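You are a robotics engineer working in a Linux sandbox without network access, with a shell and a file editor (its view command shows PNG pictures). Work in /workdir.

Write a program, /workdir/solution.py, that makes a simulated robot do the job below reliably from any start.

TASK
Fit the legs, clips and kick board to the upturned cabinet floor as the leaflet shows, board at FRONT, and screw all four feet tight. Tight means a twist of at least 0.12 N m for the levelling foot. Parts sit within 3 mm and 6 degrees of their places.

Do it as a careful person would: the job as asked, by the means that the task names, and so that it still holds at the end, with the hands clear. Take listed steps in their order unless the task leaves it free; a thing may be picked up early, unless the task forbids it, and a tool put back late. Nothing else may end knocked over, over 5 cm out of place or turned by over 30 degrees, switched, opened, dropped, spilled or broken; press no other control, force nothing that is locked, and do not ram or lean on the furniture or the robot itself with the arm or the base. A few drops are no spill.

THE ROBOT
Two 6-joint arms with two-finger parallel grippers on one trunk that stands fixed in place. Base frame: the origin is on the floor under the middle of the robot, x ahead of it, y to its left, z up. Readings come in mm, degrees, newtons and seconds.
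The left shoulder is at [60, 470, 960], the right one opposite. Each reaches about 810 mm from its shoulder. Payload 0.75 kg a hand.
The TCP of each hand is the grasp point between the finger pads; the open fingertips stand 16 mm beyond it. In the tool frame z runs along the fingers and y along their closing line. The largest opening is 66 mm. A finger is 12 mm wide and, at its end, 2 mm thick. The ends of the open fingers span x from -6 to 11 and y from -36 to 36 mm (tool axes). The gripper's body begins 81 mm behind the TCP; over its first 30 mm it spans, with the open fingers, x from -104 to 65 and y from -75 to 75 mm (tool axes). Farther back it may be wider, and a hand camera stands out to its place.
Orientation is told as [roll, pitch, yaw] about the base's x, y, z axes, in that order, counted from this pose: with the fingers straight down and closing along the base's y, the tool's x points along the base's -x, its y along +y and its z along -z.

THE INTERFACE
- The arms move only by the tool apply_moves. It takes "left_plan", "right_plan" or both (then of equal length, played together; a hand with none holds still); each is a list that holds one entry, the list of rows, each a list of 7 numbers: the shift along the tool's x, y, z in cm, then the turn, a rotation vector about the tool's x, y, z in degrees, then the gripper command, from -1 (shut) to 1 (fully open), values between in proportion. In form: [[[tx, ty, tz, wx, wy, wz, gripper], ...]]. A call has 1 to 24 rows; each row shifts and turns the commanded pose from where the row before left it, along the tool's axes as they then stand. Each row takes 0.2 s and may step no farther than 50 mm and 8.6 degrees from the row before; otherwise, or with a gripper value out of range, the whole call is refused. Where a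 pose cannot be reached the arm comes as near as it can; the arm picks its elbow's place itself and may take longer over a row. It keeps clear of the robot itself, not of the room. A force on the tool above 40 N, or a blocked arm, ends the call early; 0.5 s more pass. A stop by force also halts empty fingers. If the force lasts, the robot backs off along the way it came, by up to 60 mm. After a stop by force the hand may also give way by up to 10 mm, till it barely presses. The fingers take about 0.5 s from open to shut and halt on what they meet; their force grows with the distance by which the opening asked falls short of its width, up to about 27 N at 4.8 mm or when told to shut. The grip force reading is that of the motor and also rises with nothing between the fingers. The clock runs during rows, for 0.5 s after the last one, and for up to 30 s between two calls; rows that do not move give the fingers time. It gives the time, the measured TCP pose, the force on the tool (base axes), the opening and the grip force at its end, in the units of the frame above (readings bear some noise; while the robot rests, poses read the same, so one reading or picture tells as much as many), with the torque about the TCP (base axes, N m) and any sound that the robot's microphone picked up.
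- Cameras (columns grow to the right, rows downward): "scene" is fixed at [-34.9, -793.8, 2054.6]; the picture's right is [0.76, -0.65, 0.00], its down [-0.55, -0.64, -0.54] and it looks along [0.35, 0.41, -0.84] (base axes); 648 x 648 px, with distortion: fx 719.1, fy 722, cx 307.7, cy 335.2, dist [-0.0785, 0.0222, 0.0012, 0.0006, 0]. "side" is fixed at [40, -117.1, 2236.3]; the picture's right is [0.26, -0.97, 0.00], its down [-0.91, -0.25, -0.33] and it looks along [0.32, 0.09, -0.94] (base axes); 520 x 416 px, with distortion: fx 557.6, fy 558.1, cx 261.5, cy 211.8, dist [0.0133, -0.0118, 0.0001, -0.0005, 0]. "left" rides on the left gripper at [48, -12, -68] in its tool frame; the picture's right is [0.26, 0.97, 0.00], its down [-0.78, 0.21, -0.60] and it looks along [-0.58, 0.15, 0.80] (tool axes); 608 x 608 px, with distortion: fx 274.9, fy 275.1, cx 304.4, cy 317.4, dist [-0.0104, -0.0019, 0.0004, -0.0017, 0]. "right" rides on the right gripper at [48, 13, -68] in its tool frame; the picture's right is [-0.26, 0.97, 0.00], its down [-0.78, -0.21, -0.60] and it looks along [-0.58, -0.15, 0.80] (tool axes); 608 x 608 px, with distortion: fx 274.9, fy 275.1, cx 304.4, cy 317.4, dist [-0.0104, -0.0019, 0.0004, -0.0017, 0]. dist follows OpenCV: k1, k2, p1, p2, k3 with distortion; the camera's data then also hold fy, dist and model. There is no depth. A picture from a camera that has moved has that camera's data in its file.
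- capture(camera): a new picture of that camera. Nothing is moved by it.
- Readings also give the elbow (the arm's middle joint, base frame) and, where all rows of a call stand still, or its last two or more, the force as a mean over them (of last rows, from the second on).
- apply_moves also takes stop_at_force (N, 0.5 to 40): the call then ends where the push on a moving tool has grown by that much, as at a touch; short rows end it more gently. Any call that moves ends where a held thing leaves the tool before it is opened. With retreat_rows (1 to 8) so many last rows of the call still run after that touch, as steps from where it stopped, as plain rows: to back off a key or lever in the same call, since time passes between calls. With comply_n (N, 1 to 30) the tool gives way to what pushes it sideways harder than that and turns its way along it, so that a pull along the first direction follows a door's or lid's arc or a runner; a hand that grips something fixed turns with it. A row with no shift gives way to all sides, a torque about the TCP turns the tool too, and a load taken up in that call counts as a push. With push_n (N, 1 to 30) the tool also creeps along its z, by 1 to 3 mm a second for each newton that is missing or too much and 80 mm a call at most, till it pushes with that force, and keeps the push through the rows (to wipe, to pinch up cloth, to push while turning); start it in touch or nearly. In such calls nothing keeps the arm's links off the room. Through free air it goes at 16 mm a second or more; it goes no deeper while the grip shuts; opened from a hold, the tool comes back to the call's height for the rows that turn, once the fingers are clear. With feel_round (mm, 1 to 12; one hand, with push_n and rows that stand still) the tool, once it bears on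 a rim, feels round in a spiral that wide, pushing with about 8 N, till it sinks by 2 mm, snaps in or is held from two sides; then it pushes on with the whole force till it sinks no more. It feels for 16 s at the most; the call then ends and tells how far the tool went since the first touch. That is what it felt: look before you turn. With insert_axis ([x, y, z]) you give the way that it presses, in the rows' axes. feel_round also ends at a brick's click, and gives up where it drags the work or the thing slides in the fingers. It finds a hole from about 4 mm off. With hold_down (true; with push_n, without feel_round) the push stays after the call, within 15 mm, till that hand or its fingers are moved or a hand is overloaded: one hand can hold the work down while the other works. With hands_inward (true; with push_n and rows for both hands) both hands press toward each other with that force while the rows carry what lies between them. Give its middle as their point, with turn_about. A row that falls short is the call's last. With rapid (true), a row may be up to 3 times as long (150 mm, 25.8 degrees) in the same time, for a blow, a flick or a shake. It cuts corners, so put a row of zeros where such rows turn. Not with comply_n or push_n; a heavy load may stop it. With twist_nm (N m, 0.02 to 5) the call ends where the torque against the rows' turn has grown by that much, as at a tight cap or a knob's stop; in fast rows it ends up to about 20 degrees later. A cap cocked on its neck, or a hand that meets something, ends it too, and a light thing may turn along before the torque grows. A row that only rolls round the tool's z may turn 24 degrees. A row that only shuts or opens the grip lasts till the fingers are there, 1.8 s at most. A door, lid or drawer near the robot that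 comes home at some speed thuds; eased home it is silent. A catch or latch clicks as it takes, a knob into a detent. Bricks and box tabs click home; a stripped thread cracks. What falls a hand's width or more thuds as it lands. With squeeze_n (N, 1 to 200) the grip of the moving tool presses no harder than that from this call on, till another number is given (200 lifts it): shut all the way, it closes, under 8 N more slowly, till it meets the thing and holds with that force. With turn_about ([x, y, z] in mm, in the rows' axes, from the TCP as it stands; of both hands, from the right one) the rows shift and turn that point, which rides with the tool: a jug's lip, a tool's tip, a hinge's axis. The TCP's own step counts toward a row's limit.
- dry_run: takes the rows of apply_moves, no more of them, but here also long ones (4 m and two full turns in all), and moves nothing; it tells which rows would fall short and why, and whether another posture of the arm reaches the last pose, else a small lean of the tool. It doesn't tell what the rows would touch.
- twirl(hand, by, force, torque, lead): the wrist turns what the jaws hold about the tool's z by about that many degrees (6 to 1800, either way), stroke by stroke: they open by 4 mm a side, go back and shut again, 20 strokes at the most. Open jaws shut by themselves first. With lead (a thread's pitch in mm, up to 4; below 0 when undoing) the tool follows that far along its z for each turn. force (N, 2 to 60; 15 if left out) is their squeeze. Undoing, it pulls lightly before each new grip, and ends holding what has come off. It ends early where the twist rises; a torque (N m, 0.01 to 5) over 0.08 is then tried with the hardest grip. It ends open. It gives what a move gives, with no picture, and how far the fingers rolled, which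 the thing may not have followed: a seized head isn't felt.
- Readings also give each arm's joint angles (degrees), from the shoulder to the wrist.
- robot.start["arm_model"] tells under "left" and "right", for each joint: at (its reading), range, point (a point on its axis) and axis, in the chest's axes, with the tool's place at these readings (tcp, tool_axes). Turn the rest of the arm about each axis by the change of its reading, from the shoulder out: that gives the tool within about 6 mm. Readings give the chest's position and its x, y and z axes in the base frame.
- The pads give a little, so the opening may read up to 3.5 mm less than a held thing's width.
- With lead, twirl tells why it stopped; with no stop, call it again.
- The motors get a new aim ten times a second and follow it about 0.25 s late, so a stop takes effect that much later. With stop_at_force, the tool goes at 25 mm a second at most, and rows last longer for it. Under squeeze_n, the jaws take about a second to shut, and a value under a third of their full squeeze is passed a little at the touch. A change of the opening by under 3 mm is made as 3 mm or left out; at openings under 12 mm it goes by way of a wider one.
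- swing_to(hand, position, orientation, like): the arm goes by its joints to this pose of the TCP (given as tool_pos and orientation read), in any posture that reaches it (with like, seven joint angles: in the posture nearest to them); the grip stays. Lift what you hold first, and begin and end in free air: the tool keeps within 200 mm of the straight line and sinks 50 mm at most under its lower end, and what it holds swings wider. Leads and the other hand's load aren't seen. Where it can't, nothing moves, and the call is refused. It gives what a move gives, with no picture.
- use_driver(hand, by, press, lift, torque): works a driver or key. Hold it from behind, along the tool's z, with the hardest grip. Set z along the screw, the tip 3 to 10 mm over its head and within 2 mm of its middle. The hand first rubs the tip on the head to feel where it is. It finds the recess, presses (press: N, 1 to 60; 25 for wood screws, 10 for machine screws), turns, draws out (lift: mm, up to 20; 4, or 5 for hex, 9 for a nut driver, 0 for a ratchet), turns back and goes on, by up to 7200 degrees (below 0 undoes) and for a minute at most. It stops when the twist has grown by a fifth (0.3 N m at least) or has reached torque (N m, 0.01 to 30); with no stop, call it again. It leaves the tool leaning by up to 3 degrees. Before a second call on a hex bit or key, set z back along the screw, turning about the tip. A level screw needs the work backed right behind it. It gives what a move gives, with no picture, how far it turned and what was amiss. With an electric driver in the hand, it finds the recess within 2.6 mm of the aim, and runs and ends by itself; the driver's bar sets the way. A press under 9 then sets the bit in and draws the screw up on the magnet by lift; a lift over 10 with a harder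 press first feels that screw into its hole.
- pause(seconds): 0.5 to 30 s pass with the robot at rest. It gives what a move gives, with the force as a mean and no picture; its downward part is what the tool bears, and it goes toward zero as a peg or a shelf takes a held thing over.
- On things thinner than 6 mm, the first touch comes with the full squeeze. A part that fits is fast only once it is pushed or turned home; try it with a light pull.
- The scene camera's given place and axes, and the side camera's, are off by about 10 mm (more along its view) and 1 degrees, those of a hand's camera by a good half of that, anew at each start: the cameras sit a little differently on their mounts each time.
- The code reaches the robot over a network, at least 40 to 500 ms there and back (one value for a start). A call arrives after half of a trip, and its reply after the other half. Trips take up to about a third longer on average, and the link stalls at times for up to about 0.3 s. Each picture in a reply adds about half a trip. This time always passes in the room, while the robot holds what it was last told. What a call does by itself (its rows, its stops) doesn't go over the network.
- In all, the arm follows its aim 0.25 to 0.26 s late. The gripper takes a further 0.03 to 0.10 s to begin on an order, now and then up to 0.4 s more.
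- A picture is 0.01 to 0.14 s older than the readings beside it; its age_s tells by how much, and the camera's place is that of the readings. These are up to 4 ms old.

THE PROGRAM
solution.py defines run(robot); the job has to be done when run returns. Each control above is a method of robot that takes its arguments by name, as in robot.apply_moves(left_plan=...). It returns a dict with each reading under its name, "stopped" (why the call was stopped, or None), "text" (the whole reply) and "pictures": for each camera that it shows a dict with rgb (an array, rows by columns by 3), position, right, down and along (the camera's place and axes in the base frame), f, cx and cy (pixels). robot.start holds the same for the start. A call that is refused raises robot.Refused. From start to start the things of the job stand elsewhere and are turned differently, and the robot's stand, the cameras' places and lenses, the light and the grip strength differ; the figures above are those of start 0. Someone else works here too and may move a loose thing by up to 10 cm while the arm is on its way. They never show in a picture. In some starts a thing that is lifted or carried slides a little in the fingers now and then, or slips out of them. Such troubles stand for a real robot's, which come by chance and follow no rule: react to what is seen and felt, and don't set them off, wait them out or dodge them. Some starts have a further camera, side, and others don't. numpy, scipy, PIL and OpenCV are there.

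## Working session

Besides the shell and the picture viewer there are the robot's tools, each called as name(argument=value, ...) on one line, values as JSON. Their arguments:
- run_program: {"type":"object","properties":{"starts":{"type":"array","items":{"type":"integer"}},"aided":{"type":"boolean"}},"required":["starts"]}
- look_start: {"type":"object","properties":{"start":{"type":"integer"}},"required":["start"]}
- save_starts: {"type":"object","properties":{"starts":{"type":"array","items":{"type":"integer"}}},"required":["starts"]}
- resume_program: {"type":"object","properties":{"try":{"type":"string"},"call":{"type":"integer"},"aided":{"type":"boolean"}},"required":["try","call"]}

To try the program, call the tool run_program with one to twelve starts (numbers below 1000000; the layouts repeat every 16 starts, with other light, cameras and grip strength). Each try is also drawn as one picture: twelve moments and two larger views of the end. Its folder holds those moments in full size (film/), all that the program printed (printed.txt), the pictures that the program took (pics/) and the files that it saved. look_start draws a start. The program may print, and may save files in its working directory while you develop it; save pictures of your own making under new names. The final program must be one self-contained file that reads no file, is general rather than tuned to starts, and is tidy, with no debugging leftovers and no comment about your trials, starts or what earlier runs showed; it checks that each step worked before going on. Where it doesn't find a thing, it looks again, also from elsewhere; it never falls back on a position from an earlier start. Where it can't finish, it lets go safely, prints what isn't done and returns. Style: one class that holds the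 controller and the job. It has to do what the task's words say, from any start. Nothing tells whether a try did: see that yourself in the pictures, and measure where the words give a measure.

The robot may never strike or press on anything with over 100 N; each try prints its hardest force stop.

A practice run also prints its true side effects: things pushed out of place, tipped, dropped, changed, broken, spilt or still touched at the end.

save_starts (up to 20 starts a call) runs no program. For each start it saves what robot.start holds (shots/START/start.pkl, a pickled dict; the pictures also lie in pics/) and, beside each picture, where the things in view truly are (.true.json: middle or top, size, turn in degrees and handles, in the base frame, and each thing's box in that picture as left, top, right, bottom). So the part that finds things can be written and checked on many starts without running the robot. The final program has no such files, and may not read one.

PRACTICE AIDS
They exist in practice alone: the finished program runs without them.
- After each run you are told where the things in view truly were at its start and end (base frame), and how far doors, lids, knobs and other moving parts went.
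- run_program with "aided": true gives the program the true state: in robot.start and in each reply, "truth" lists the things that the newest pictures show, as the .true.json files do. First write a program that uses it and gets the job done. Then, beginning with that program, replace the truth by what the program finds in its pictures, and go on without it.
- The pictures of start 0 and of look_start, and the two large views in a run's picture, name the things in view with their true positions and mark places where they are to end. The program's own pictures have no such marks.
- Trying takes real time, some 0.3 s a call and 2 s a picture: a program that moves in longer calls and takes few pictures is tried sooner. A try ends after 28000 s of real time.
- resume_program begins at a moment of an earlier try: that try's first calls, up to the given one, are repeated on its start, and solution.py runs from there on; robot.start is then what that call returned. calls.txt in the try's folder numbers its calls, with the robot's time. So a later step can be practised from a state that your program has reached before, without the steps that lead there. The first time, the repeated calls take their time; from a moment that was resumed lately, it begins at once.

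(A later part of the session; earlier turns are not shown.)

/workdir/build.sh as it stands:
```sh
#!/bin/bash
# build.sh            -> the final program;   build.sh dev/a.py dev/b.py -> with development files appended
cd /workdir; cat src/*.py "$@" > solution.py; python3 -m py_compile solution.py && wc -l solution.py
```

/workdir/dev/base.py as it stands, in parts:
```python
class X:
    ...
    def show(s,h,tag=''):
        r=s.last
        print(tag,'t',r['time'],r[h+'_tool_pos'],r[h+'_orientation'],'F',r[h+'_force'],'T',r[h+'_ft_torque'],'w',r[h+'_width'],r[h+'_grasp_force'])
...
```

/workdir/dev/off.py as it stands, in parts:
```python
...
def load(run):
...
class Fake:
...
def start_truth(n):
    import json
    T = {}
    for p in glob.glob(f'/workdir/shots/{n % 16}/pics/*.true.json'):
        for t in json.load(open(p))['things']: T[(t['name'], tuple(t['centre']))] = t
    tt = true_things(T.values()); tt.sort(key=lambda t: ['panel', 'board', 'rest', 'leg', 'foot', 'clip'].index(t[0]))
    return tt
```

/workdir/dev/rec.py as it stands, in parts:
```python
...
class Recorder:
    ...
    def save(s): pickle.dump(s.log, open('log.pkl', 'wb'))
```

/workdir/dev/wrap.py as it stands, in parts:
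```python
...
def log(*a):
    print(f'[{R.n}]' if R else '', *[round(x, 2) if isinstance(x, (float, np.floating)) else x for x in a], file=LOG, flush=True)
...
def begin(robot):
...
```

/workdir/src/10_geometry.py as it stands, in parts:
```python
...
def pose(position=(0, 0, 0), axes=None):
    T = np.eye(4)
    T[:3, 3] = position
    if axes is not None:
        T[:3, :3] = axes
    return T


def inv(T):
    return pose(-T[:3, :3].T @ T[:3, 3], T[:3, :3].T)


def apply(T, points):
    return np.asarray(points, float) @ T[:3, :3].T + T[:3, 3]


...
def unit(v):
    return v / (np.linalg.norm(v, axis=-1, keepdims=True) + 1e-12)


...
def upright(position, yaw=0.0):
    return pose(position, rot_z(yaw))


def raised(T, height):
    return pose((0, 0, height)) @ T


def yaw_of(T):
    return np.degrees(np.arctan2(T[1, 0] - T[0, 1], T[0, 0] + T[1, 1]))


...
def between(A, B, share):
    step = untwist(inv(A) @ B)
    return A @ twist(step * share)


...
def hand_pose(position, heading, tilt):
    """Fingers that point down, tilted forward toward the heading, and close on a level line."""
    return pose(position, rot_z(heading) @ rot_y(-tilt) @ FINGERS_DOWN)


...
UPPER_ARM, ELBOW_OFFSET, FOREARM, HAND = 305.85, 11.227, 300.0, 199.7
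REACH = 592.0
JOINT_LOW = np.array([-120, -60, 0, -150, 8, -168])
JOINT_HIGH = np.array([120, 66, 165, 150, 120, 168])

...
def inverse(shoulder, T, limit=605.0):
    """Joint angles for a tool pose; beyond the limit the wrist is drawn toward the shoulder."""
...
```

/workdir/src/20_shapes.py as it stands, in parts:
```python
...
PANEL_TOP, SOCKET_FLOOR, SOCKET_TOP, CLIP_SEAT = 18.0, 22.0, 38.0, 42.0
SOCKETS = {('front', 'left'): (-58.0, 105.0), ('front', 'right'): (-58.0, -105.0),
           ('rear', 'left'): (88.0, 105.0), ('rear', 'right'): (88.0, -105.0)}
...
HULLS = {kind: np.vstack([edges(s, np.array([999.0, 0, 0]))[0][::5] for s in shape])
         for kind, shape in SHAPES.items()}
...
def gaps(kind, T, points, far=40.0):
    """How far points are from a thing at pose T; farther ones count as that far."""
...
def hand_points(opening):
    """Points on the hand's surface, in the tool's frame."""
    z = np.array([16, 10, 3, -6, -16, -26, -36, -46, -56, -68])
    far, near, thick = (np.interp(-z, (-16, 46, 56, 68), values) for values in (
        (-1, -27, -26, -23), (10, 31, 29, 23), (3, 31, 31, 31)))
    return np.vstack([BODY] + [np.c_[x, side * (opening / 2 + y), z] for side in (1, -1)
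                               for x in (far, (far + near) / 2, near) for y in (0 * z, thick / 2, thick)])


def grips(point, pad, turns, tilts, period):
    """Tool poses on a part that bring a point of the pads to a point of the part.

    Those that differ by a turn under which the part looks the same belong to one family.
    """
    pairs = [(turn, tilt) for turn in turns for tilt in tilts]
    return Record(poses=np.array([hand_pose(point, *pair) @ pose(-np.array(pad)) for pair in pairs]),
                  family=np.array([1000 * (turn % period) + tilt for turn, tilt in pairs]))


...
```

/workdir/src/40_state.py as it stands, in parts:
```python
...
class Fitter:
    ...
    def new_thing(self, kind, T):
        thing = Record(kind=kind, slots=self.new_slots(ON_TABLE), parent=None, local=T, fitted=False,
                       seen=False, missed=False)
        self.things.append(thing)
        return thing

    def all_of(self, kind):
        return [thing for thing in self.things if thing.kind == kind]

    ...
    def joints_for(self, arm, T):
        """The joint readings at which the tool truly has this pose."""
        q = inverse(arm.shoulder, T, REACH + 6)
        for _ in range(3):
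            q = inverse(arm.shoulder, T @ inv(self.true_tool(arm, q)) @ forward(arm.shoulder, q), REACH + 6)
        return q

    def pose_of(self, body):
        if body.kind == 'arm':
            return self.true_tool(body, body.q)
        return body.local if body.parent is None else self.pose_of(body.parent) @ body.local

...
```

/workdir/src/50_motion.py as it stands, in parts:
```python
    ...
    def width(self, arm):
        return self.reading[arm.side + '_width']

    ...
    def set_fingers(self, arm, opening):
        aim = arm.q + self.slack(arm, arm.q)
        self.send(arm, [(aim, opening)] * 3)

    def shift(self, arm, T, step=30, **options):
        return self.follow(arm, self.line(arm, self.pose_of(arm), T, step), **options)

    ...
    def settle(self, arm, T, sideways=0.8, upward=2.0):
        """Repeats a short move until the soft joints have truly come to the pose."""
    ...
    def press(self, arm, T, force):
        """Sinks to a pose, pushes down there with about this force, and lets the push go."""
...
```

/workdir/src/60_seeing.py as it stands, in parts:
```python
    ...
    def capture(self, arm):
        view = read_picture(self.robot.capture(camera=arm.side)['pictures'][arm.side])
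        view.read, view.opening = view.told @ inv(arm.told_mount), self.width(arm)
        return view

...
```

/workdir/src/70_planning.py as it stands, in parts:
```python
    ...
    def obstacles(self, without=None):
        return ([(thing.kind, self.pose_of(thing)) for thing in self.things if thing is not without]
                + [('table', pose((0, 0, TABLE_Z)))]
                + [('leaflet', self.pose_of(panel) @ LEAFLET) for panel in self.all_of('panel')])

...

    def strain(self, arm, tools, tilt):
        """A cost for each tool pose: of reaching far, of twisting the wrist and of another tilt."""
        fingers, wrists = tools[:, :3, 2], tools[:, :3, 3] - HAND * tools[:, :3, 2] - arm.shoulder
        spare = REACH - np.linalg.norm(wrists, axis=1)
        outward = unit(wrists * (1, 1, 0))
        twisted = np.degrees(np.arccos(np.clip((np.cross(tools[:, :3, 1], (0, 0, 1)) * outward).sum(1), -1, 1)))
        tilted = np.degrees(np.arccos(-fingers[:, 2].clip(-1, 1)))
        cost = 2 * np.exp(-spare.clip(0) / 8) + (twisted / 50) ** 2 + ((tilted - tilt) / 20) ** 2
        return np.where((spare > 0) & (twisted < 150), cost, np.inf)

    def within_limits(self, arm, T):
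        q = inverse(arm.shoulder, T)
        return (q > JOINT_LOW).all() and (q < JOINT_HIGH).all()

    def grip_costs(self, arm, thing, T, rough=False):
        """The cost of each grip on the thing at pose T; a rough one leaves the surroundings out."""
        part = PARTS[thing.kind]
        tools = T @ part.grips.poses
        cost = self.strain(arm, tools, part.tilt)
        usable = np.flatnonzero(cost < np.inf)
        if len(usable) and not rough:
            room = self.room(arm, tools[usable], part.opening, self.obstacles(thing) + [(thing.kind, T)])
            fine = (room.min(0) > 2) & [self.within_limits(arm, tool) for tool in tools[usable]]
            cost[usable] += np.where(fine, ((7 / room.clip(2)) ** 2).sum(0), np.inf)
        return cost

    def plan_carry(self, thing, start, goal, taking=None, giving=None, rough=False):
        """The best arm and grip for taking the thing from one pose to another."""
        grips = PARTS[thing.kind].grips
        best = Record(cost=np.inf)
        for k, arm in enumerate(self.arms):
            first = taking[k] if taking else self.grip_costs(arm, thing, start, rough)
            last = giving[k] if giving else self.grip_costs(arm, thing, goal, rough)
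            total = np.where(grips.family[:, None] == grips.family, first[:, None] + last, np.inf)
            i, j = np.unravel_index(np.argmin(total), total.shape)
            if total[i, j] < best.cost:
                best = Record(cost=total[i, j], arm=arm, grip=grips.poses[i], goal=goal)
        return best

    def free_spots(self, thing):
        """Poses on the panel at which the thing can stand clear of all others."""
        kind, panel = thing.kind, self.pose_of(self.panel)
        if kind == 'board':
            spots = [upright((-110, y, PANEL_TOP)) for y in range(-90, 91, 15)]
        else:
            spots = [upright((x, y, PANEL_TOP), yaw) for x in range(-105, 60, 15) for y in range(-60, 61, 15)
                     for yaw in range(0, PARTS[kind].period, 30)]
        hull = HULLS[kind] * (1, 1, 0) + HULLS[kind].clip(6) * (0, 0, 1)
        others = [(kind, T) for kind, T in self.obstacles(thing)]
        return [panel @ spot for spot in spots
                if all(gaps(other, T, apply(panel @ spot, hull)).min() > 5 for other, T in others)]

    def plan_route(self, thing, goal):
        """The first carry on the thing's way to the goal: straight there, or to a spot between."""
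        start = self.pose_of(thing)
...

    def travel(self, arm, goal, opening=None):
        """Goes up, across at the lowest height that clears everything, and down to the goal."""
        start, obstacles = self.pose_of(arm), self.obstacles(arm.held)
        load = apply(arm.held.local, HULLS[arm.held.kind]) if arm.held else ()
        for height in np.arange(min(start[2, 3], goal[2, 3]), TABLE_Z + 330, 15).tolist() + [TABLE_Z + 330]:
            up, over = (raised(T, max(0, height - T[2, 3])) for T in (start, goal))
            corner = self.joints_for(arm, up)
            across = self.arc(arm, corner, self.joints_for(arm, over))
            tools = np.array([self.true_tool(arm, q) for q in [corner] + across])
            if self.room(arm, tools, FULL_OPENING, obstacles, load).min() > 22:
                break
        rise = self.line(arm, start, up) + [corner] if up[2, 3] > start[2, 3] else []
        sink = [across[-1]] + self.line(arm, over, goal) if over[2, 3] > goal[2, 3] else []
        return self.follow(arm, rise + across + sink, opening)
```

resume_program(try="011_start0", call=354, aided=true)

```text
start 0: the program ran to its end; ended at 728 s after 67 calls; force stops 0; side effects: none; picture: runs/012_start0/film.png
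truly, at the start (base frame, mm): cabinet floor panel middle [559.0, -24.0, 769.0], turned -92.0 degrees; cabinet leg middle [375.0, -182.0, 793.0], turned -89.0 degrees; cabinet leg middle [414.0, -253.0, 793.0], turned -71.0 degrees; cabinet leg middle [506.0, -218.0, 793.0], turned -86.0 degrees; cabinet leg middle [500.0, -291.0, 793.0], turned -103.0 degrees; kick board clip middle [498.0, 341.0, 757.0], turned -118.0 degrees; kick board clip middle [617.0, 315.0, 757.0], turned -62.0 degrees; oak kick board middle [499.0, 194.0, 804.0], turned 165.0 degrees; levelling foot middle [588.0, -225.0, 768.0], turned -110.0 degrees; levelling foot middle [593.0, -304.0, 768.0], turned -95.0 degrees; levelling foot middle [694.0, -227.0, 768.0], turned -84.0 degrees; levelling foot middle [702.0, -318.0, 768.0], turned -82.0 degrees; board rest middle [501.0, 201.0, 763.0], turned 165.0 degrees
truly, at the end (base frame, mm): cabinet floor panel middle [558.0, -24.0, 769.0], turned -92.0 degrees; cabinet leg middle [643.0, -132.0, 815.0], turned -92.0 degrees; cabinet leg middle [497.0, -127.0, 815.0], turned -93.0 degrees; cabinet leg middle [608.0, 148.0, 769.0], turned 113.0 degrees; cabinet leg middle [504.0, 83.0, 815.0], turned -92.0 degrees; kick board clip middle [485.0, -127.0, 799.0], turned -92.0 degrees; kick board clip middle [555.0, 325.0, 757.0], turned -67.0 degrees; oak kick board middle [452.0, -21.0, 814.0], turned -91.0 degrees; levelling foot middle [497.0, -127.0, 850.0], turned -117.0 degrees; levelling foot middle [593.0, -304.0, 768.0], turned -95.0 degrees; levelling foot middle [694.0, -227.0, 768.0], turned -84.0 degrees; levelling foot middle [702.0, -318.0, 768.0], turned -82.0 degrees; bearing ring middle [430.0, 425.0, 754.0], turned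 -90.0 degrees; bearing ring middle [430.0, 510.0, 754.0], turned -90.0 degrees; plinth leaflet middle [810.0, 31.0, 883.0], turned -90.0 degrees; board rest middle [501.0, 204.0, 763.0], turned 166.0 degrees
!! [374] stopped: stopped in row 4 (right hand): the torque grew by the amount asked; the commanded pose is now the measured one
!! [405] stopped: stopped in row 6 (right hand): the torque grew by the amount asked; the commanded pose is now the measured one
```

```bash
cd /workdir; grep -v '  fit \|settle\|CHECKP' runs/012_start0/debug.txt | cut -c1-190
```

```text
[354] resumed 614.6 614.6
[356] open [([498.0, -127.0, 851.0], 9.0, 0), ([559.0, -24.0, 769.0], -92.0)] [ -58.05 -105.26   83.55]
[361]   shut 6 51.1 6.2 [0.03, 0.12, 0.12]
[362]   stroke True [ 1.43 -0.96  1.25] 51.1 6.7 [-7.5, -10.2, 4.0] [0.33, 0.0, 0.15]
[365] open [([497.0, -127.0, 851.0], -60.0, 0), ([559.0, -24.0, 769.0], -92.0)] [ -58.05 -105.21   82.85]
[367]   shut 6 51.0 5.8 [0.11, -0.22, -0.21]
[368]   stroke True [1.75 0.34 1.61] 50.9 5.6 [-8.8, -10.4, 2.9] [0.32, -0.03, 0.44]
[371] open [([497.0, -127.0, 850.0], -117.0, 0), ([559.0, -24.0, 769.0], -92.0)] [ -58.03 -105.23   82.46]
[373]   shut 6 51.1 6.1 [0.05, -0.23, -0.21]
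[375]   stroke False [ 2.1  -1.23 51.3 ] 50.9 6.0 [13.7, 6.1, -2.7] [-0.12, 0.27, 0.23]
[378] open [([497.0, -127.0, 850.0], -116.0, 0), ([559.0, -24.0, 769.0], -92.0)] [ -57.98 -105.08   82.25]
[384]   shut 4 48.1 3.0 [0.27, -0.24, 0.0]
[385]   stroke True [ 2.51 -0.8   0.91] 49.4 3.7 [-14.6, -13.0, 0.8] [0.28, -0.24, 0.17]
[388] open [([497.0, -127.0, 850.0], -115.0, 0), ([559.0, -24.0, 769.0], -92.0)] [ -57.89 -105.08   82.4 ]
[394]   shut 6 48.4 6.9 [0.07, 0.1, 0.03]
[395]   stroke True [ 2.64 -0.08  1.54] 49.0 6.8 [-9.4, -9.6, 1.8] [0.03, 0.06, 0.31]
[398] open [([497.0, -127.0, 850.0], -115.0, 0), ([559.0, -24.0, 769.0], -92.0)] [ -57.98 -105.24   82.96]
[404]   shut 6 49.9 4.9 [0.0, -0.17, -0.08]
[406]   stroke False [ 3.94 -2.94 22.4 ] 48.1 4.2 [9.1, 4.6, 0.4] [-0.1, 0.43, 0.07]
[409] open [([497.0, -127.0, 850.0], -115.0, 0), ([559.0, -24.0, 769.0], -92.0)] [ -57.89 -105.14   82.52]
[411]   shut 8 50.2 6.6 [-0.21, 0.35, 0.01]
[412]   stroke True [ 2.68 -1.    1.52] 49.2 6.2 [-12.1, -11.1, 2.1] [-0.03, 0.21, 0.33]
[415] open [([497.0, -127.0, 850.0], -115.0, 0), ([558.0, -24.0, 769.0], -92.0)] [ -57.86 -105.1    82.48]
[418]   shut 10 50.9 7.4 [0.27, -0.16, 0.02]
[419]   stroke True [ 1.93 -0.3   1.02] 50.7 8.0 [5.5, 3.6, -4.5] [0.23, -0.29, 0.16]
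[421] [([497.0, -127.0, 850.0], -117.0, 0), ([558.0, -24.0, 769.0], -92.0)]
```

```bash
cd /workdir
echo /workdir/runs/011_start0/cp_onleg.pkl > resume.txt
cat > dev/x6.py <<'E'

def run(robot):
    f = begin(robot)
    try:
        arm = f.arms[1]; th = [t for t in f.all_of('foot') if t.parent is not None][0]
        def tr(): return [(t['name'][-4:], t['centre'], t['yaw'], t['tilt']) for t in R.truth if t['centre'][2] > 805 and t['centre'][0] < 520 and t['centre'][1] < -100] + [(t['centre'], t['yaw']) for t in R.truth if 'panel' in t['name']]
        def tool(h, t, dz=0):
            c = apply(f.pose_of(f.panel), (*SOCKETS['front', 'right'], 92 + 31 + dz))
            return hand_pose(c, h, t) @ pose((-3.5, 0, -4))
        for k in range(2):
            f.shift(arm, tool(40, 45)); f.settle(arm, tool(40, 45), 1, 1.5); f.set_fingers(arm, 0)
            f.shift(arm, tool(40, 45, 30), 6, free=False); f.capture(arm); log(tr(), f.width(arm), f.reading['right_force'])
            f.press(arm, tool(40, 45), 4); f.set_fingers(arm, 66); f.capture(arm); log(tr())
    except Exception: log(traceback.format_exc())
    finally: R.save()
E
./build.sh dev/rec.py dev/wrap.py dev/x6.py
```

```text
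1184 solution.py
```

resume_program(try="011_start0", call=283, aided=true)

```text
start 0: the program ran to its end; ended at 491 s after 19 calls; force stops 0; side effects: none; picture: runs/013_start0/film.png
truly, at the start (base frame, mm): cabinet floor panel middle [559.0, -24.0, 769.0], turned -92.0 degrees; cabinet leg middle [375.0, -182.0, 793.0], turned -89.0 degrees; cabinet leg middle [414.0, -253.0, 793.0], turned -71.0 degrees; cabinet leg middle [506.0, -218.0, 793.0], turned -86.0 degrees; cabinet leg middle [500.0, -291.0, 793.0], turned -103.0 degrees; kick board clip middle [498.0, 341.0, 757.0], turned -118.0 degrees; kick board clip middle [617.0, 315.0, 757.0], turned -62.0 degrees; oak kick board middle [499.0, 194.0, 804.0], turned 165.0 degrees; levelling foot middle [588.0, -225.0, 768.0], turned -110.0 degrees; levelling foot middle [593.0, -304.0, 768.0], turned -95.0 degrees; levelling foot middle [694.0, -227.0, 768.0], turned -84.0 degrees; levelling foot middle [702.0, -318.0, 768.0], turned -82.0 degrees; board rest middle [501.0, 201.0, 763.0], turned 165.0 degrees
truly, at the end (base frame, mm): cabinet floor panel middle [559.0, -24.0, 769.0], turned -92.0 degrees; cabinet leg middle [644.0, -132.0, 815.0], turned -92.0 degrees; cabinet leg middle [469.0, -126.0, 811.0], turned -92.0 degrees; cabinet leg middle [608.0, 148.0, 769.0], turned 113.0 degrees; cabinet leg middle [504.0, 83.0, 815.0], turned -92.0 degrees; kick board clip middle [463.0, -126.0, 800.0], turned -92.0 degrees; kick board clip middle [555.0, 325.0, 757.0], turned -67.0 degrees; oak kick board middle [399.0, -28.0, 776.0], turned -92.0 degrees; levelling foot middle [594.0, -167.0, 786.0], turned -99.0 degrees; levelling foot middle [593.0, -304.0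, 768.0], turned -95.0 degrees; levelling foot middle [694.0, -227.0, 768.0], turned -84.0 degrees; levelling foot middle [702.0, -318.0, 768.0], turned -82.0 degrees; bearing ring middle [430.0, 425.0, 754.0], turned -90.0 degrees; bearing ring middle [430.0, 510.0, 754.0], turned -90.0 degrees; plinth leaflet middle [810.0, 31.0, 883.0], turned -90.0 degrees; board rest middle [501.0, 204.0, 763.0], turned 166.0 degrees
```

```bash
cd /workdir; grep -v '  fit \|settle\|CHECKP' runs/013_start0/debug.txt | cut -c1-230
```

```text
[283] resumed 464.4 464.5
[288] [(' leg', [471.0, -127.0, 811.0], -91.0, 76), ('foot', [498.0, -127.0, 891.0], -115.0, 1), ([559.0, -24.0, 769.0], -92.0)] 49.6 [8.3, 4.8, 0.3]
[289]    pressed [ 4.28 -9.12  1.  ] [4.9, 0.8, 9.2] [-0.11, 0.44, 0.0]
[292] [(' leg', [469.0, -126.0, 811.0], -92.0, 76), ([559.0, -24.0, 769.0], -92.0)]
[298] [(' leg', [469.0, -126.0, 811.0], -92.0, 76), ([559.0, -24.0, 769.0], -92.0)] 0.0 [7.6, 5.3, 0.7]
[299]    pressed [  7.31 -14.01   1.84] [-1.1, -1.9, 2.8] [0.2, -0.29, -0.1]
[302] [(' leg', [469.0, -126.0, 811.0], -92.0, 76), ([559.0, -24.0, 769.0], -92.0)]
```

```bash
cd /workdir
python3 - <<'E'
p='/workdir/src/20_shapes.py'; s=open(p).read()
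old=s[s.index("def grips("):]
new='''def grips(points, pad, turns, tilts):
    """Tool poses on a part that bring a point of the pads to one of its points, by their turn."""
    return np.array([[hand_pose(point, turn, tilt) @ pose(-np.array(pad))
                      for point in points for tilt in tilts] for turn in turns])


# Of each part: its width in the grip, the opening with which the fingers go round it, the tilt
# of the hand that suits it, how high above its grip the hand looks at it, the turn after which
# it looks the same, the turns in which it may be set aside, and its grips.
ALL_ROUND = range(0, 360, 10)
PARTS = {
    'leg': Record(width=32, opening=50, tilt=35, hover=65, period=90, yaws=(0, 30, 60),
                  grips=grips([(0, 0, 48)], (3, 0, 0), ALL_ROUND, range(20, 61, 5))),
    'clip': Record(width=40, opening=58, tilt=15, hover=40, period=360, yaws=(-60, -30, 0, 30, 60),
                   grips=grips([(0, 0, 10)], (4.5, 0, 10), np.add.outer((0, 180), range(-50, 51, 10)).ravel(),
                               range(0, 46, 5))),
    'foot': Record(width=52, opening=66, tilt=20, hover=40, period=10, yaws=(0,),
                   grips=grips([(0, 0, 31)], (3.5, 0, 4), ALL_ROUND, range(0, 56, 5))),
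    'board': Record(width=15.5, opening=44, tilt=10, hover=50, period=360, yaws=range(-105, 16, 15),
                    grips=grips([(-7.7, 0, 78)], (3, 0, 0), (90, 270), range(-10, 41, 5))),
}


'''
s=s.replace(old,new); open(p,'w').write(s)
p='/workdir/src/70_planning.py'; s=open(p).read()
old=s[s.index("    def grip_costs("):s.index("    def travel(")]
new='''    def grip_costs(self, arm, thing, T, rough=False):
        """The cost of each grip on the thing at pose T; a rough one leaves the surroundings out."""
        part = PARTS[thing.kind]
        tools = (T @ part.grips).reshape(-1, 4, 4)
        cost = self.strain(arm, tools, part.tilt)
        usable = np.flatnonzero(cost < 15)
        cost[cost >= 15] = np.inf
        if len(usable) and not rough:
            room = self.room(arm, tools[usable], part.opening, self.obstacles(thing))
            own = self.room(arm, tools[usable], part.opening, [(thing.kind, T)])[0]
            fine = (room.min(0) > 2) & (own > 3) & [self.within_limits(arm, tool) for tool in tools[usable]]
            cost[usable] += np.where(fine, crowding(room), np.inf)
        return cost.reshape(part.grips.shape[:2])

    def family_costs(self, thing, T, rough=False):
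        """For both arms, the least cost among grips that differ only by a turn that doesn't show."""
        alike = 360 // PARTS[thing.kind].period
        return np.array([self.grip_costs(arm, thing, T, rough).reshape(alike, -1).min(0) for arm in self.arms])

    def spots(self, kind):
        """Poses on the panel and on the table at which such a thing would stand firmly."""
        panel = self.pose_of(self.panel)
        base = [(-8, -50, 0), (-8, 50, 0)] if kind == 'board' else [(0, 0, 0)]
        for x in range(-205, 120, 20):
            for y in range(-340, 341, 20):
                for yaw in PARTS[kind].yaws:
                    spot = upright((x, y, 0), yaw)
                    if (np.abs(apply(spot, base)) <= (118 if kind == 'board' else 108, 125, 0)).all():
                        yield panel @ raised(spot, PANEL_TOP)
                    elif all(cv2.pointPolygonTest(self.table, p[:2].tolist(), True) > 12
                             for p in apply(panel @ spot, base)):
                        yield panel @ spot

    def is_free(self, thing, T):
        hull = apply(T, HULLS[thing.kind].clip((-np.inf, -np.inf, 8)))
        return all(gaps(kind, other, hull).min() > 6 for kind, other in self.obstacles(thing))

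    def plan_route(self, thing, goal):
        """The first carry on the thing's best way to the goal, which may lead over spots between."""
        places = [self.pose_of(thing), goal]
        costs = np.array([self.family_costs(thing, T) for T in places])
        if costs.sum(0).min() > DETOUR + 2 * costs.min((1, 2)).sum():
            places += list(self.spots(thing.kind))
            costs = np.array(list(costs) + [self.family_costs(thing, T, True) + 1.5 for T in places[2:]])
        costs, checked = costs.reshape(len(places), -1), {0, 1}
        while True:
            cost, hold, route = cheapest_route(costs)
            if cost == np.inf:
                return Record(cost=cost)
            if checked.issuperset(route):
                break
            k = next(k for k in route if k not in checked)
            costs[k] = self.family_costs(thing, places[k]).ravel() if self.is_free(thing, places[k]) else np.inf
            checked.add(k)
        side, family = divmod(hold, costs.shape[1] // 2)
        own = self.grip_costs(self.arms[side], thing, places[0]).reshape(-1, costs.shape[1] // 2)
        grip = PARTS[thing.kind].grips.reshape(len(own), -1, 4, 4)[np.argmin(own[:, family]), family]
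        return Record(cost=cost, arm=self.arms[side], grip=grip, spot=places[route[0]] if route else None)

'''
s=s.replace(old,new); open(p,'w').write(s)
open('/workdir/src/35_routes.py','w').write('''# ---------------------------------------------------------------- routes

DETOUR = 5.0


def crowding(room):
    return ((9 / room.clip(0.5)) ** 2 - (9 / 40) ** 2).sum(0)


def cheapest_route(costs):
    """From the cost of each hold at each place (start, goal, others): the least cost of up to
    three carries, the hold of the first one, and the places at which the thing is set down."""
    to_go, routes, options = costs[1], [[]] * costs.shape[1], []
    for _ in range(3):
        hold = np.argmin(costs[0] + to_go)
        options.append((costs[0, hold] + to_go[hold], hold, routes[hold]))
        onward = np.argmin(costs + to_go, 1)
        total = costs + (costs + to_go).min(1)[:, None] + DETOUR
        total[:2] = np.inf
        to_go, routes = total.min(0), [[k] + routes[onward[k]] for k in np.argmin(total, 0)]
    return min(options, key=lambda option: option[0])


''')
E
sed -i 's/^REACH = 592.0/REACH = 597.0/; s/REACH + 6/REACH + 5/g' src/10_geometry.py src/40_state.py
sed -i 's|2 \* np.exp(-spare.clip(0) / 8)|4 * np.exp(-spare.clip(0) / 8)|' src/70_planning.py
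cat > dev/t7.py <<'E'
exec(open('/workdir/dev/off.py').read())
L=load('runs/007_start1')
def desc(f,p,th):
    if p.cost==np.inf: return 'NONE'
    T=f.pose_of(th)@p.grip; S=None if p.spot is None else inv(f.pose_of(f.panel))@p.spot
    return f"{p.arm.side[0]}{np.degrees(np.arccos(-T[2,2])):.0f}/{p.cost:.0f}"+('' if S is None else '>(%.0f,%.0f%s,%.0f)'%(*S[:2,3],'T' if S[2,3]<5 else '',yaw_of(S)))
for n in map(int,sys.argv[1:]):
    f=Fitter(Fake(L)); t0=time.time()
    for k,T,_ in start_truth(n): f.new_thing(k,T)
    f.table=cv2.convexHull(np.vstack([apply(t.local,HULLS[t.kind][HULLS[t.kind][:,2]<1])[:,:2] for t in f.things if t.kind!='board']).astype(np.float32))
    P=f.pose_of(f.panel); out=[]
    def do(kind,goal):
        loose=[t for t in f.all_of(kind) if not t.fitted]
        def key(t):
            a,b=f.family_costs(t,f.pose_of(t)),f.family_costs(t,goal); return min((a+b).min(),a.min()+b.min()+10,a.min()+1000)
        th=min(loose,key=key); s=''
        for _ in range(3):
            p=f.plan_route(th,goal); s+=desc(f,p,th)+' '
            if p.cost==np.inf or p.spot is None: break
            th.local=p.spot
        th.local=goal; th.fitted=True; out.append(kind[0]+':'+s)
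    order=[('rear','left'),('rear','right'),('front','left'),('front','right')]
    for s in order: do('leg',P@pose((*SOCKETS[s],SOCKET_FLOOR)))
    for s in order[:1:-1]: do('clip',P@pose((*SOCKETS[s],CLIP_SEAT)))
    do('board',P@pose((-104,0,18)))
    for s in order: do('foot',P@pose((*SOCKETS[s],92)))
    print(n,P[:2,3],f'{time.time()-t0:.0f}s','|'.join(out),flush=True)
E
cat > par.sh <<'E'
#!/bin/bash
export OMP_NUM_THREADS=1 OPENBLAS_NUM_THREADS=1
s=$1; shift; a=(); b=(); i=0; for x in "$@"; do if (( i++ % 2 )); then b+=($x); else a+=($x); fi; done
python3 $s "${a[@]}" > /tmp/a.txt 2>&1 & python3 $s "${b[@]}" > /tmp/b.txt 2>&1; wait; cat /tmp/a.txt /tmp/b.txt
E
chmod +x par.sh; ./par.sh dev/t7.py $(seq 0 15)
```

```text
0 [559. -24.] 41s l:r35/10>(-165,-60T,30) l40/4 |l:r35/1 |l:r45/1 |l:r35/1 |c:l10/35>(-105,20,0) r10/11 |c:l5/10 |b:l30/14>(-65,-0,-90) r25/4 |f:r20/12>(-165,-80T,0) l40/5 |f:r30/2 |f:r40/4 |f:r40/3 
2 [537.  -7.] 31s l:r35/6>(-25,20,0) l40/1 |l:r35/1 |l:r45/1 |l:r35/1 |c:l5/31>(-105,0,0) r5/11 |c:l10/12 |b:l10/8 |f:r30/11>(15,0,0) l35/4 |f:r30/2 |f:r45/5 |f:r30/2 
4 [524.  -3.] 43s l:r35/6>(-105,60,60) l30/1 |l:r40/1 |l:r40/1 |l:r35/1 |c:l5/29>(-105,0,0) r5/10 |c:l5/9 |b:l10/9 |f:r30/9>(15,0,0) l30/2 |f:r30/1 |f:r40/3 |f:NONE 
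6 [534. -12.] 30s l:r35/6>(-25,20,0) l35/1 |l:r40/1 |l:r40/1 |l:r35/1 |c:l0/30>(-105,40,-30) r10/12 |c:l0/9 |b:l15/10 |f:r30/10>(15,0,0) l35/3 |f:r35/2 |f:r35/3 |f:r25/1 
8 [559.   4.] 41s l:r35/9>(-165,80T,60) l35/3 |l:r40/1 |l:r50/3 |l:r35/1 |c:l5/35>(-105,0,0) r10/13 |c:l0/15 |b:l10/8 |f:r30/12>(-165,80T,0) l40/3 |f:r35/2 |f:r50/10 |f:NONE 
10 [538.  47.] 47s l:l45/3 |l:r45/1 |l:r60/4 |l:r35/1 |c:l25/24 |c:l10/12 |b:l10/8 |f:r20/9>(-165,-80T,0) l25/2 |f:r40/3 |f:r20/9>(-165,-60T,0) l20/2 |f:NONE 
12 [537. -12.] 42s l:r35/7>(-25,20,0) l35/1 |l:r35/1 |l:r45/1 |l:r35/0 |c:l5/32>(-105,0,0) r5/10 |c:l5/10 |b:l10/8 |f:r30/11>(15,0,0) l35/4 |f:r25/1 |f:r45/5 |f:r45/5 
14 [591. -64.] 25s l:NONE |l:r40/1 |l:r40/1 |l:r35/0 |c:l20/47>(-105,40,0) r10/11 |c:l15/15 |b:l10/25>(-65,280T,-30) l20/15>(-105,60,0) r20/3 |f:NONE |f:r40/3 |f:r35/3 |f:r40/3 
1 [577.  83.] 7s l:l35/1 |l:r60/10 |l:l50/4 |l:r35/0 |c:l25/21 |c:l0/14 |b:l10/7 |f:r20/7>(-185,-160T,0) l30/2 |f:r55/8 |f:r35/8>(-185,-20T,0) l20/1 |f:r40/4 
3 [567.  49.] 52s l:l40/1 |l:r50/3 |l:r35/6>(-65,-40,0) l30/1 |l:r35/1 |c:l30/27 |c:l0/9 |b:l10/8 |f:r20/9>(-165,-80T,0) l30/2 |f:r50/5 |f:r30/9>(-165,-60T,0) l20/2 |f:r30/1 
5 [540.  33.] 49s l:l45/1 |l:r40/1 |l:r50/2 |l:r30/1 |c:l0/31>(-105,0,0) r10/12 |c:l0/9 |b:l10/9 |f:r20/10>(-165,-140T,0) l40/4 |f:r40/4 |f:r45/7 |f:r35/2 
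7 [560.  -7.] 29s l:r35/6>(-85,-20,60) l35/1 |l:r40/1 |l:r40/1 |l:r30/1 |c:l0/34>(-105,60,30) r15/14 |c:l0/13 |b:l30/14>(-65,20,-90) r30/5 |f:r30/14>(15,-20,0) l40/5 |f:r40/3 |f:r40/4 |f:r30/1 
9 [564. -10.] 31s l:l35/1 |l:r45/1 |l:r45/1 |l:r40/1 |c:l10/34>(-165,20T,0) r5/10 |c:l20/17 |b:l30/15>(-65,20,-90) r30/5 |f:r20/8>(-185,-60T,0) l35/2 |f:r40/4 |f:r40/4 |f:r25/1 
11 [520.  -9.] 36s l:r35/6>(-5,0,0) l35/1 |l:r35/0 |l:r40/1 |l:r30/1 |c:l0/28>(-105,20,-30) r5/10 |c:l0/9 |b:l5/11 |f:r25/9>(15,0,0) l30/2 |f:r30/1 |f:r35/3 |f:r45/7 
13 [514. -11.] 39s l:r35/6>(-105,80,60) l35/1 |l:r35/1 |l:r40/1 |l:r35/1 |c:l0/28>(-105,20,0) r5/10 |c:l5/11 |b:l5/10 |f:r25/9>(15,0,0) l30/2 |f:r25/1 |f:r45/6 |f:r45/6 
15 [494.  -3.] 43s l:r35/6>(-65,-40,60) l30/1 |l:r35/1 |l:r35/1 |l:r35/1 |c:l0/27>(-105,20,-30) r0/9 |c:l0/9 |b:l15/9>(-65,0,-90) r15/2 |f:r25/8>(15,0,0) l25/1 |f:r25/1 |f:r35/2 |f:r45/4 
```

```bash
cd /workdir; cat > dev/t10.py <<'E'
exec(open('/workdir/dev/off.py').read())
for n in range(16):
    tt=start_truth(n); P=tt[0][1]; sh={1:np.array([60,470]),-1:np.array([60,-470])}
    feet=sorted((round(np.linalg.norm(T[:2,3]-sh[-1])),tuple(T[:2,3].round())) for k,T,_ in tt if k=='foot')
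    socks=[round(min(np.linalg.norm(apply(P,(*s,0))[:2]-c) for c in sh.values())) for s in SOCKETS.values()]
    print(n,[d for d,_ in feet],[int(x) for x in feet[-1][1]],'sockets',socks,'clips',[round(np.linalg.norm(T[:2,3]-sh[1])) for k,T,_ in tt if k=='clip'],'board',[round(np.linalg.norm(T[:2,3]-sh[1])) for k,T,_ in tt if k=='board'])
E
python3 dev/t10.py
```

```text
0 [558, 582, 660, 679] [694, -227] sockets [590, 556, 709, 674] clips [468, 587] board [519]
1 [575, 634, 682, 712] [674, -110] sockets [540, 641, 670, 750] clips [379, 578] board [497]
2 [554, 564, 635, 635] [671, -296] sockets [564, 548, 688, 657] clips [452, 561] board [529]
3 [545, 587, 665, 673] [700, -262] sockets [547, 612, 669, 730] clips [428, 563] board [485]
4 [544, 578, 654, 737] [747, -203] sockets [547, 545, 661, 662] clips [390, 582] board [542]
5 [528, 598, 610, 683] [674, -170] sockets [533, 584, 646, 705] clips [432, 571] board [536]
6 [547, 565, 631, 653] [696, -324] sockets [559, 550, 665, 675] clips [418, 510] board [517]
7 [554, 591, 653, 677] [692, -226] sockets [573, 576, 677, 707] clips [448, 533] board [538]
8 [558, 594, 657, 739] [775, -283] sockets [573, 572, 699, 684] clips [402, 544] board [525]
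9 [554, 559, 634, 639] [648, -221] sockets [578, 578, 682, 709] clips [486, 607] board [517]
10 [563, 611, 647, 721] [710, -157] sockets [524, 590, 642, 707] clips [357, 481] board [489]
11 [539, 576, 685, 687] [695, -209] sockets [547, 539, 656, 661] clips [414, 530] board [569]
12 [553, 591, 628, 661] [671, -217] sockets [568, 544, 693, 652] clips [430, 596] board [542]
13 [555, 579, 658, 709] [744, -282] sockets [548, 529, 667, 640] clips [425, 581] board [570]
14 [585, 611, 677, 704] [734, -265] sockets [636, 565, 744, 697] clips [481, 572] board [602]
15 [552, 584, 660, 714] [754, -303] sockets [523, 526, 624, 649] clips [410, 527] board [515]
```

```bash
cd /workdir; python3 - <<'E'
p='/workdir/src/20_shapes.py'; s=open(p).read()
old=s[s.index("def grips("):]
new='''def grips(holds, turns, tilts):
    """Tool poses on a part, by their turn; a hold is a point of the part, one of the pads, a cost."""
    return Record(poses=np.array([[hand_pose(point, turn, tilt) @ pose(-np.array(pad))
                                   for point, pad, _ in holds for tilt in tilts] for turn in turns]),
                  extra=np.repeat([cost for _, _, cost in holds], len(tilts)))


# Of each part: its width in the grip, the opening with which the fingers go round it, the tilt
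# of the hand that suits it, how high above its grip the hand looks at it, the turn after which
# it looks the same, the turns in which it may be set aside, and its grips.
ALL_ROUND = range(0, 360, 10)
PARTS = {
    'leg': Record(width=32, opening=50, tilt=35, hover=65, period=90, yaws=(0, 30, 60), grips=grips(
        [((0, 0, 48), (3, 0, 0), 0), ((0, 0, 76), (4, 0, 6), 4)], ALL_ROUND, range(20, 61, 5))),
    'clip': Record(width=40, opening=58, tilt=15, hover=40, period=360, yaws=(-60, -30, 0, 30, 60), grips=grips(
        [((0, 0, 10), (4.5, 0, 10), 0)], np.add.outer((0, 180), range(-50, 51, 10)).ravel(), range(0, 46, 5))),
    'foot': Record(width=52, opening=66, tilt=20, hover=40, period=10, yaws=(0,), grips=grips(
        [((0, 0, 31), (3.5, 0, 5), 0), ((0, 0, 32), (4.5, 0, 11), 1.5)], ALL_ROUND, range(0, 61, 5))),
    'board': Record(width=15.5, opening=44, tilt=10, hover=50, period=360, yaws=range(-105, 16, 15), grips=grips(
        [((-7.7, 0, 78), (3, 0, 0), 0)], (90, 270), range(-10, 41, 5))),
}


'''
s=s.replace(old,new).replace("z = np.array([16, 10, 3, -6,","z = np.array([10, 3, -6,").replace('''"""Points on the hand's surface, in the tool's frame."""''','''"""Points on the hand's surface, but for the very tips of the fingers, in the tool's frame."""''')
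open(p,'w').write(s)
p='/workdir/src/70_planning.py'; s=open(p).read()
old=s[s.index("    def strain("):s.index("    def family_costs(")]
new='''    def strain(self, arm, tools, tilt):
        """A cost for each tool pose: of nearing the joints' limits, of a twisted wrist, of another tilt."""
        fingers = tools[:, :3, 2]
        wrists = tools[:, :3, 3] - HAND * fingers - arm.shoulder - arm.errors[:3]
        span = np.linalg.norm(wrists, axis=1)
        corner = (span ** 2 + UPPER_ARM ** 2 - FOREARM ** 2) / (2 * span * UPPER_ARM)
        lean = np.degrees(np.arccos(wrists[:, 2] / span) - np.arccos(corner.clip(-1, 1))) - ELBOW_OFFSET
        spare = np.minimum(REACH - span, 4 * (JOINT_HIGH[1] - lean + arm.errors[[4, 9]].sum()))
        heading = np.cross(tools[:, :3, 1], (0, 0, 1))
        twisted = np.degrees(np.arccos((heading * unit(wrists * (1, 1, 0))).sum(1).clip(-1, 1)))
        tilted = np.degrees(np.arccos(-fingers[:, 2].clip(-1, 1)))
        cost = 4 * np.exp(-spare.clip(0) / 8) + (twisted / 50) ** 2 + ((tilted - tilt) / 20) ** 2
        return np.where((spare > 0) & (twisted < 150), cost, np.inf)

    def within_limits(self, arm, T):
        q = inverse(arm.shoulder, T)[2:]
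        return (q > JOINT_LOW[2:]).all() and (q < JOINT_HIGH[2:]).all()

    def grip_costs(self, arm, thing, T, rough=False):
        """The cost of each grip on the thing at pose T; a rough one leaves the surroundings out."""
        part = PARTS[thing.kind]
        tools = T @ part.grips.poses
        cost = self.strain(arm, tools.reshape(-1, 4, 4), part.tilt).reshape(len(tools), -1) + part.grips.extra
        usable = cost < 14
        cost[~usable] = np.inf
        if usable.any() and not rough:
            room = self.room(arm, tools[usable], part.opening, self.obstacles(thing))
            own = self.room(arm, tools[usable], part.opening, [(thing.kind, T)])[0]
            fine = (room.min(0) > 3) & (own > 3) & [self.within_limits(arm, tool) for tool in tools[usable]]
            cost[usable] += np.where(fine, crowding(room), np.inf)
        return cost

'''
s=s.replace(old,new).replace("PARTS[thing.kind].grips.reshape(len(own)","PARTS[thing.kind].grips.poses.reshape(len(own)"); open(p,'w').write(s)
E
sed -i 's/JOINT_HIGH = np.array(\[120, 66,/JOINT_HIGH = np.array([120, 69.5,/' src/10_geometry.py
python3 - <<'E'
p='/workdir/dev/t7.py'; s=open(p).read()
a=s.index("    f.table="); b=s.index("\n",a)
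s=s[:a]+"    ys=[t.local[1,3] for t in f.things]; x0=390 if n==14 else 340; f.table=np.float32([(x0,min(ys)-15),(760,min(ys)-15),(760,max(ys)),(x0,max(ys))])"+s[b:]
s=s.replace('''f"{p.arm.side[0]}{''','''f"{p.arm.side[0]}{'H' if p.grip[2,3]>65 and th.kind=='leg' else ''}{''')
open(p,'w').write(s)
E
./par.sh dev/t7.py $(seq 0 15)
```

```text
0 [559. -24.] 12s l:l55/5 |l:r35/0 |l:r45/1 |l:r35/0 |c:l10/11>(-185,60T,0) r15/2 |c:l10/2 |b:l10/12>(-185,60T,-15) r15/1 |f:r20/9>(-185,-100T,0) l40/3 |f:r30/1 |f:r40/4 |f:r40/3 
2 [537.  -7.] 13s l:r35/6>(-25,20,0) l40/0 |l:r35/0 |l:r45/1 |l:r35/0 |c:l40/10 |c:l15/3 |b:l10/8 |f:r25/10>(-165,0T,0) l35/3 |f:r30/1 |f:r45/5 |f:r30/2 
4 [524.  -3.] 13s l:r35/6>(-165,80T,60) l30/1 |l:r35/0 |l:r40/1 |l:r35/0 |c:l15/11>(-105,20,0) r10/2 |c:l10/2 |b:l10/9 |f:r25/9>(-165,-60T,0) l30/2 |f:r30/1 |f:r40/3 |f:NONE 
6 [534. -12.] 15s l:r35/6>(-25,20,0) l30/1 |l:r40/0 |l:r40/1 |l:r30/0 |c:l15/10>(-105,0,0) r10/2 |c:l10/3 |b:l15/10 |f:r20/9>(-165,20T,0) l30/2 |f:r35/1 |f:r35/3 |f:r25/1 
8 [559.   4.] 11s l:r35/7>(-185,-140T,30) l40/1 |l:r40/0 |l:r50/3 |l:r35/0 |c:l40/11 |c:l20/4 |b:l10/8 |f:r25/10>(-165,0T,0) l40/3 |f:r35/2 |f:r45/8 |f:r50/8 
10 [538.  47.] 11s l:l45/3 |l:r45/1 |l:r55/4 |l:r35/0 |c:l30/5 |c:l15/3 |b:l10/8 |f:r20/8>(-165,-80T,0) l25/2 |f:r40/3 |f:r25/8>(-165,-60T,0) l25/2 |f:r50/8 
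12 [537. -12.] 12s l:r35/6>(-25,20,0) l35/1 |l:r35/0 |l:r45/1 |l:r35/0 |c:l40/10 |c:l15/3 |b:l10/8 |f:r25/10>(-165,-20T,0) l35/3 |f:r25/1 |f:r45/5 |f:r45/5 
14 [591. -64.] 11s l:r35/16>(-45,40,0) lH50/11 |l:r40/1 |l:r40/0 |l:r35/0 |c:l10/10>(-185,60T,0) r10/2 |c:l20/3 |b:l10/14>(-145,160T,-30) r30/4 |f:r20/12>(-185,60T,0) l50/7 |f:r40/2 |f:r35/3 |f:r40/3 
1 [577.  83.] 10s l:l35/1 |l:r55/4 |l:l50/4 |l:r35/0 |c:l30/5 |c:l15/4 |b:l10/7 |f:r20/7>(-185,-160T,0) l30/1 |f:r55/8 |f:r35/8>(-185,-20T,0) l20/1 |f:r40/4 
3 [567.  49.] 12s l:l40/1 |l:r50/3 |l:r35/6>(-65,-40,0) l30/1 |l:r35/0 |c:l30/8 |c:l10/3 |b:l10/8 |f:r20/7>(-185,-100T,0) l30/1 |f:r50/5 |f:r30/7>(-185,-80T,0) l20/1 |f:r30/1 
5 [540.  33.] 11s l:l45/1 |l:r40/1 |l:r50/2 |l:r30/0 |c:l40/10 |c:l10/3 |b:l10/9 |f:r20/8>(-165,-20T,0) l25/2 |f:r40/4 |f:r45/6 |f:r35/2 
7 [560.  -7.] 13s l:r35/6>(-85,-20,60) l35/1 |l:r40/1 |l:r40/1 |l:r30/0 |c:l10/10>(-185,20T,-30) r10/3 |c:l20/3 |b:l10/13>(-165,100T,-30) r20/2 |f:r20/9>(-165,60T,0) l35/3 |f:r40/3 |f:r40/4 |f:r30/1 
9 [564. -10.] 13s l:l35/1 |l:r45/1 |l:r45/1 |l:r30/0 |c:l15/11>(-185,60T,0) r10/2 |c:l20/4 |b:l10/14>(-145,220T,-45) l20/5 |f:r25/9>(-165,60T,0) l35/3 |f:r40/4 |f:r40/4 |f:r25/1 
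11 [520.  -9.] 12s l:r35/6>(-5,0,0) l35/1 |l:r35/0 |l:r40/1 |l:r30/0 |c:l10/10>(-105,0,0) r10/2 |c:l10/2 |b:l5/11 |f:r25/8>(-165,60T,0) l30/2 |f:r30/1 |f:r35/3 |f:r40/5 
13 [514. -11.] 13s l:r35/6>(-165,60T,60) l35/0 |l:r35/1 |l:r40/1 |l:r35/1 |c:l40/9 |c:l15/3 |b:l5/10 |f:r25/9>(-165,60T,0) l30/2 |f:r25/1 |f:r40/5 |f:r40/5 
15 [494.  -3.] 18s l:r35/6>(-65,-40,60) l30/1 |l:r35/0 |l:r35/0 |l:r30/0 |c:l10/11>(-65,0,0) r10/2 |c:l10/3 |b:l15/9>(-65,0,-90) r15/2 |f:r20/9>(-5,-0,0) l25/2 |f:r25/1 |f:r35/2 |f:r40/4 
```

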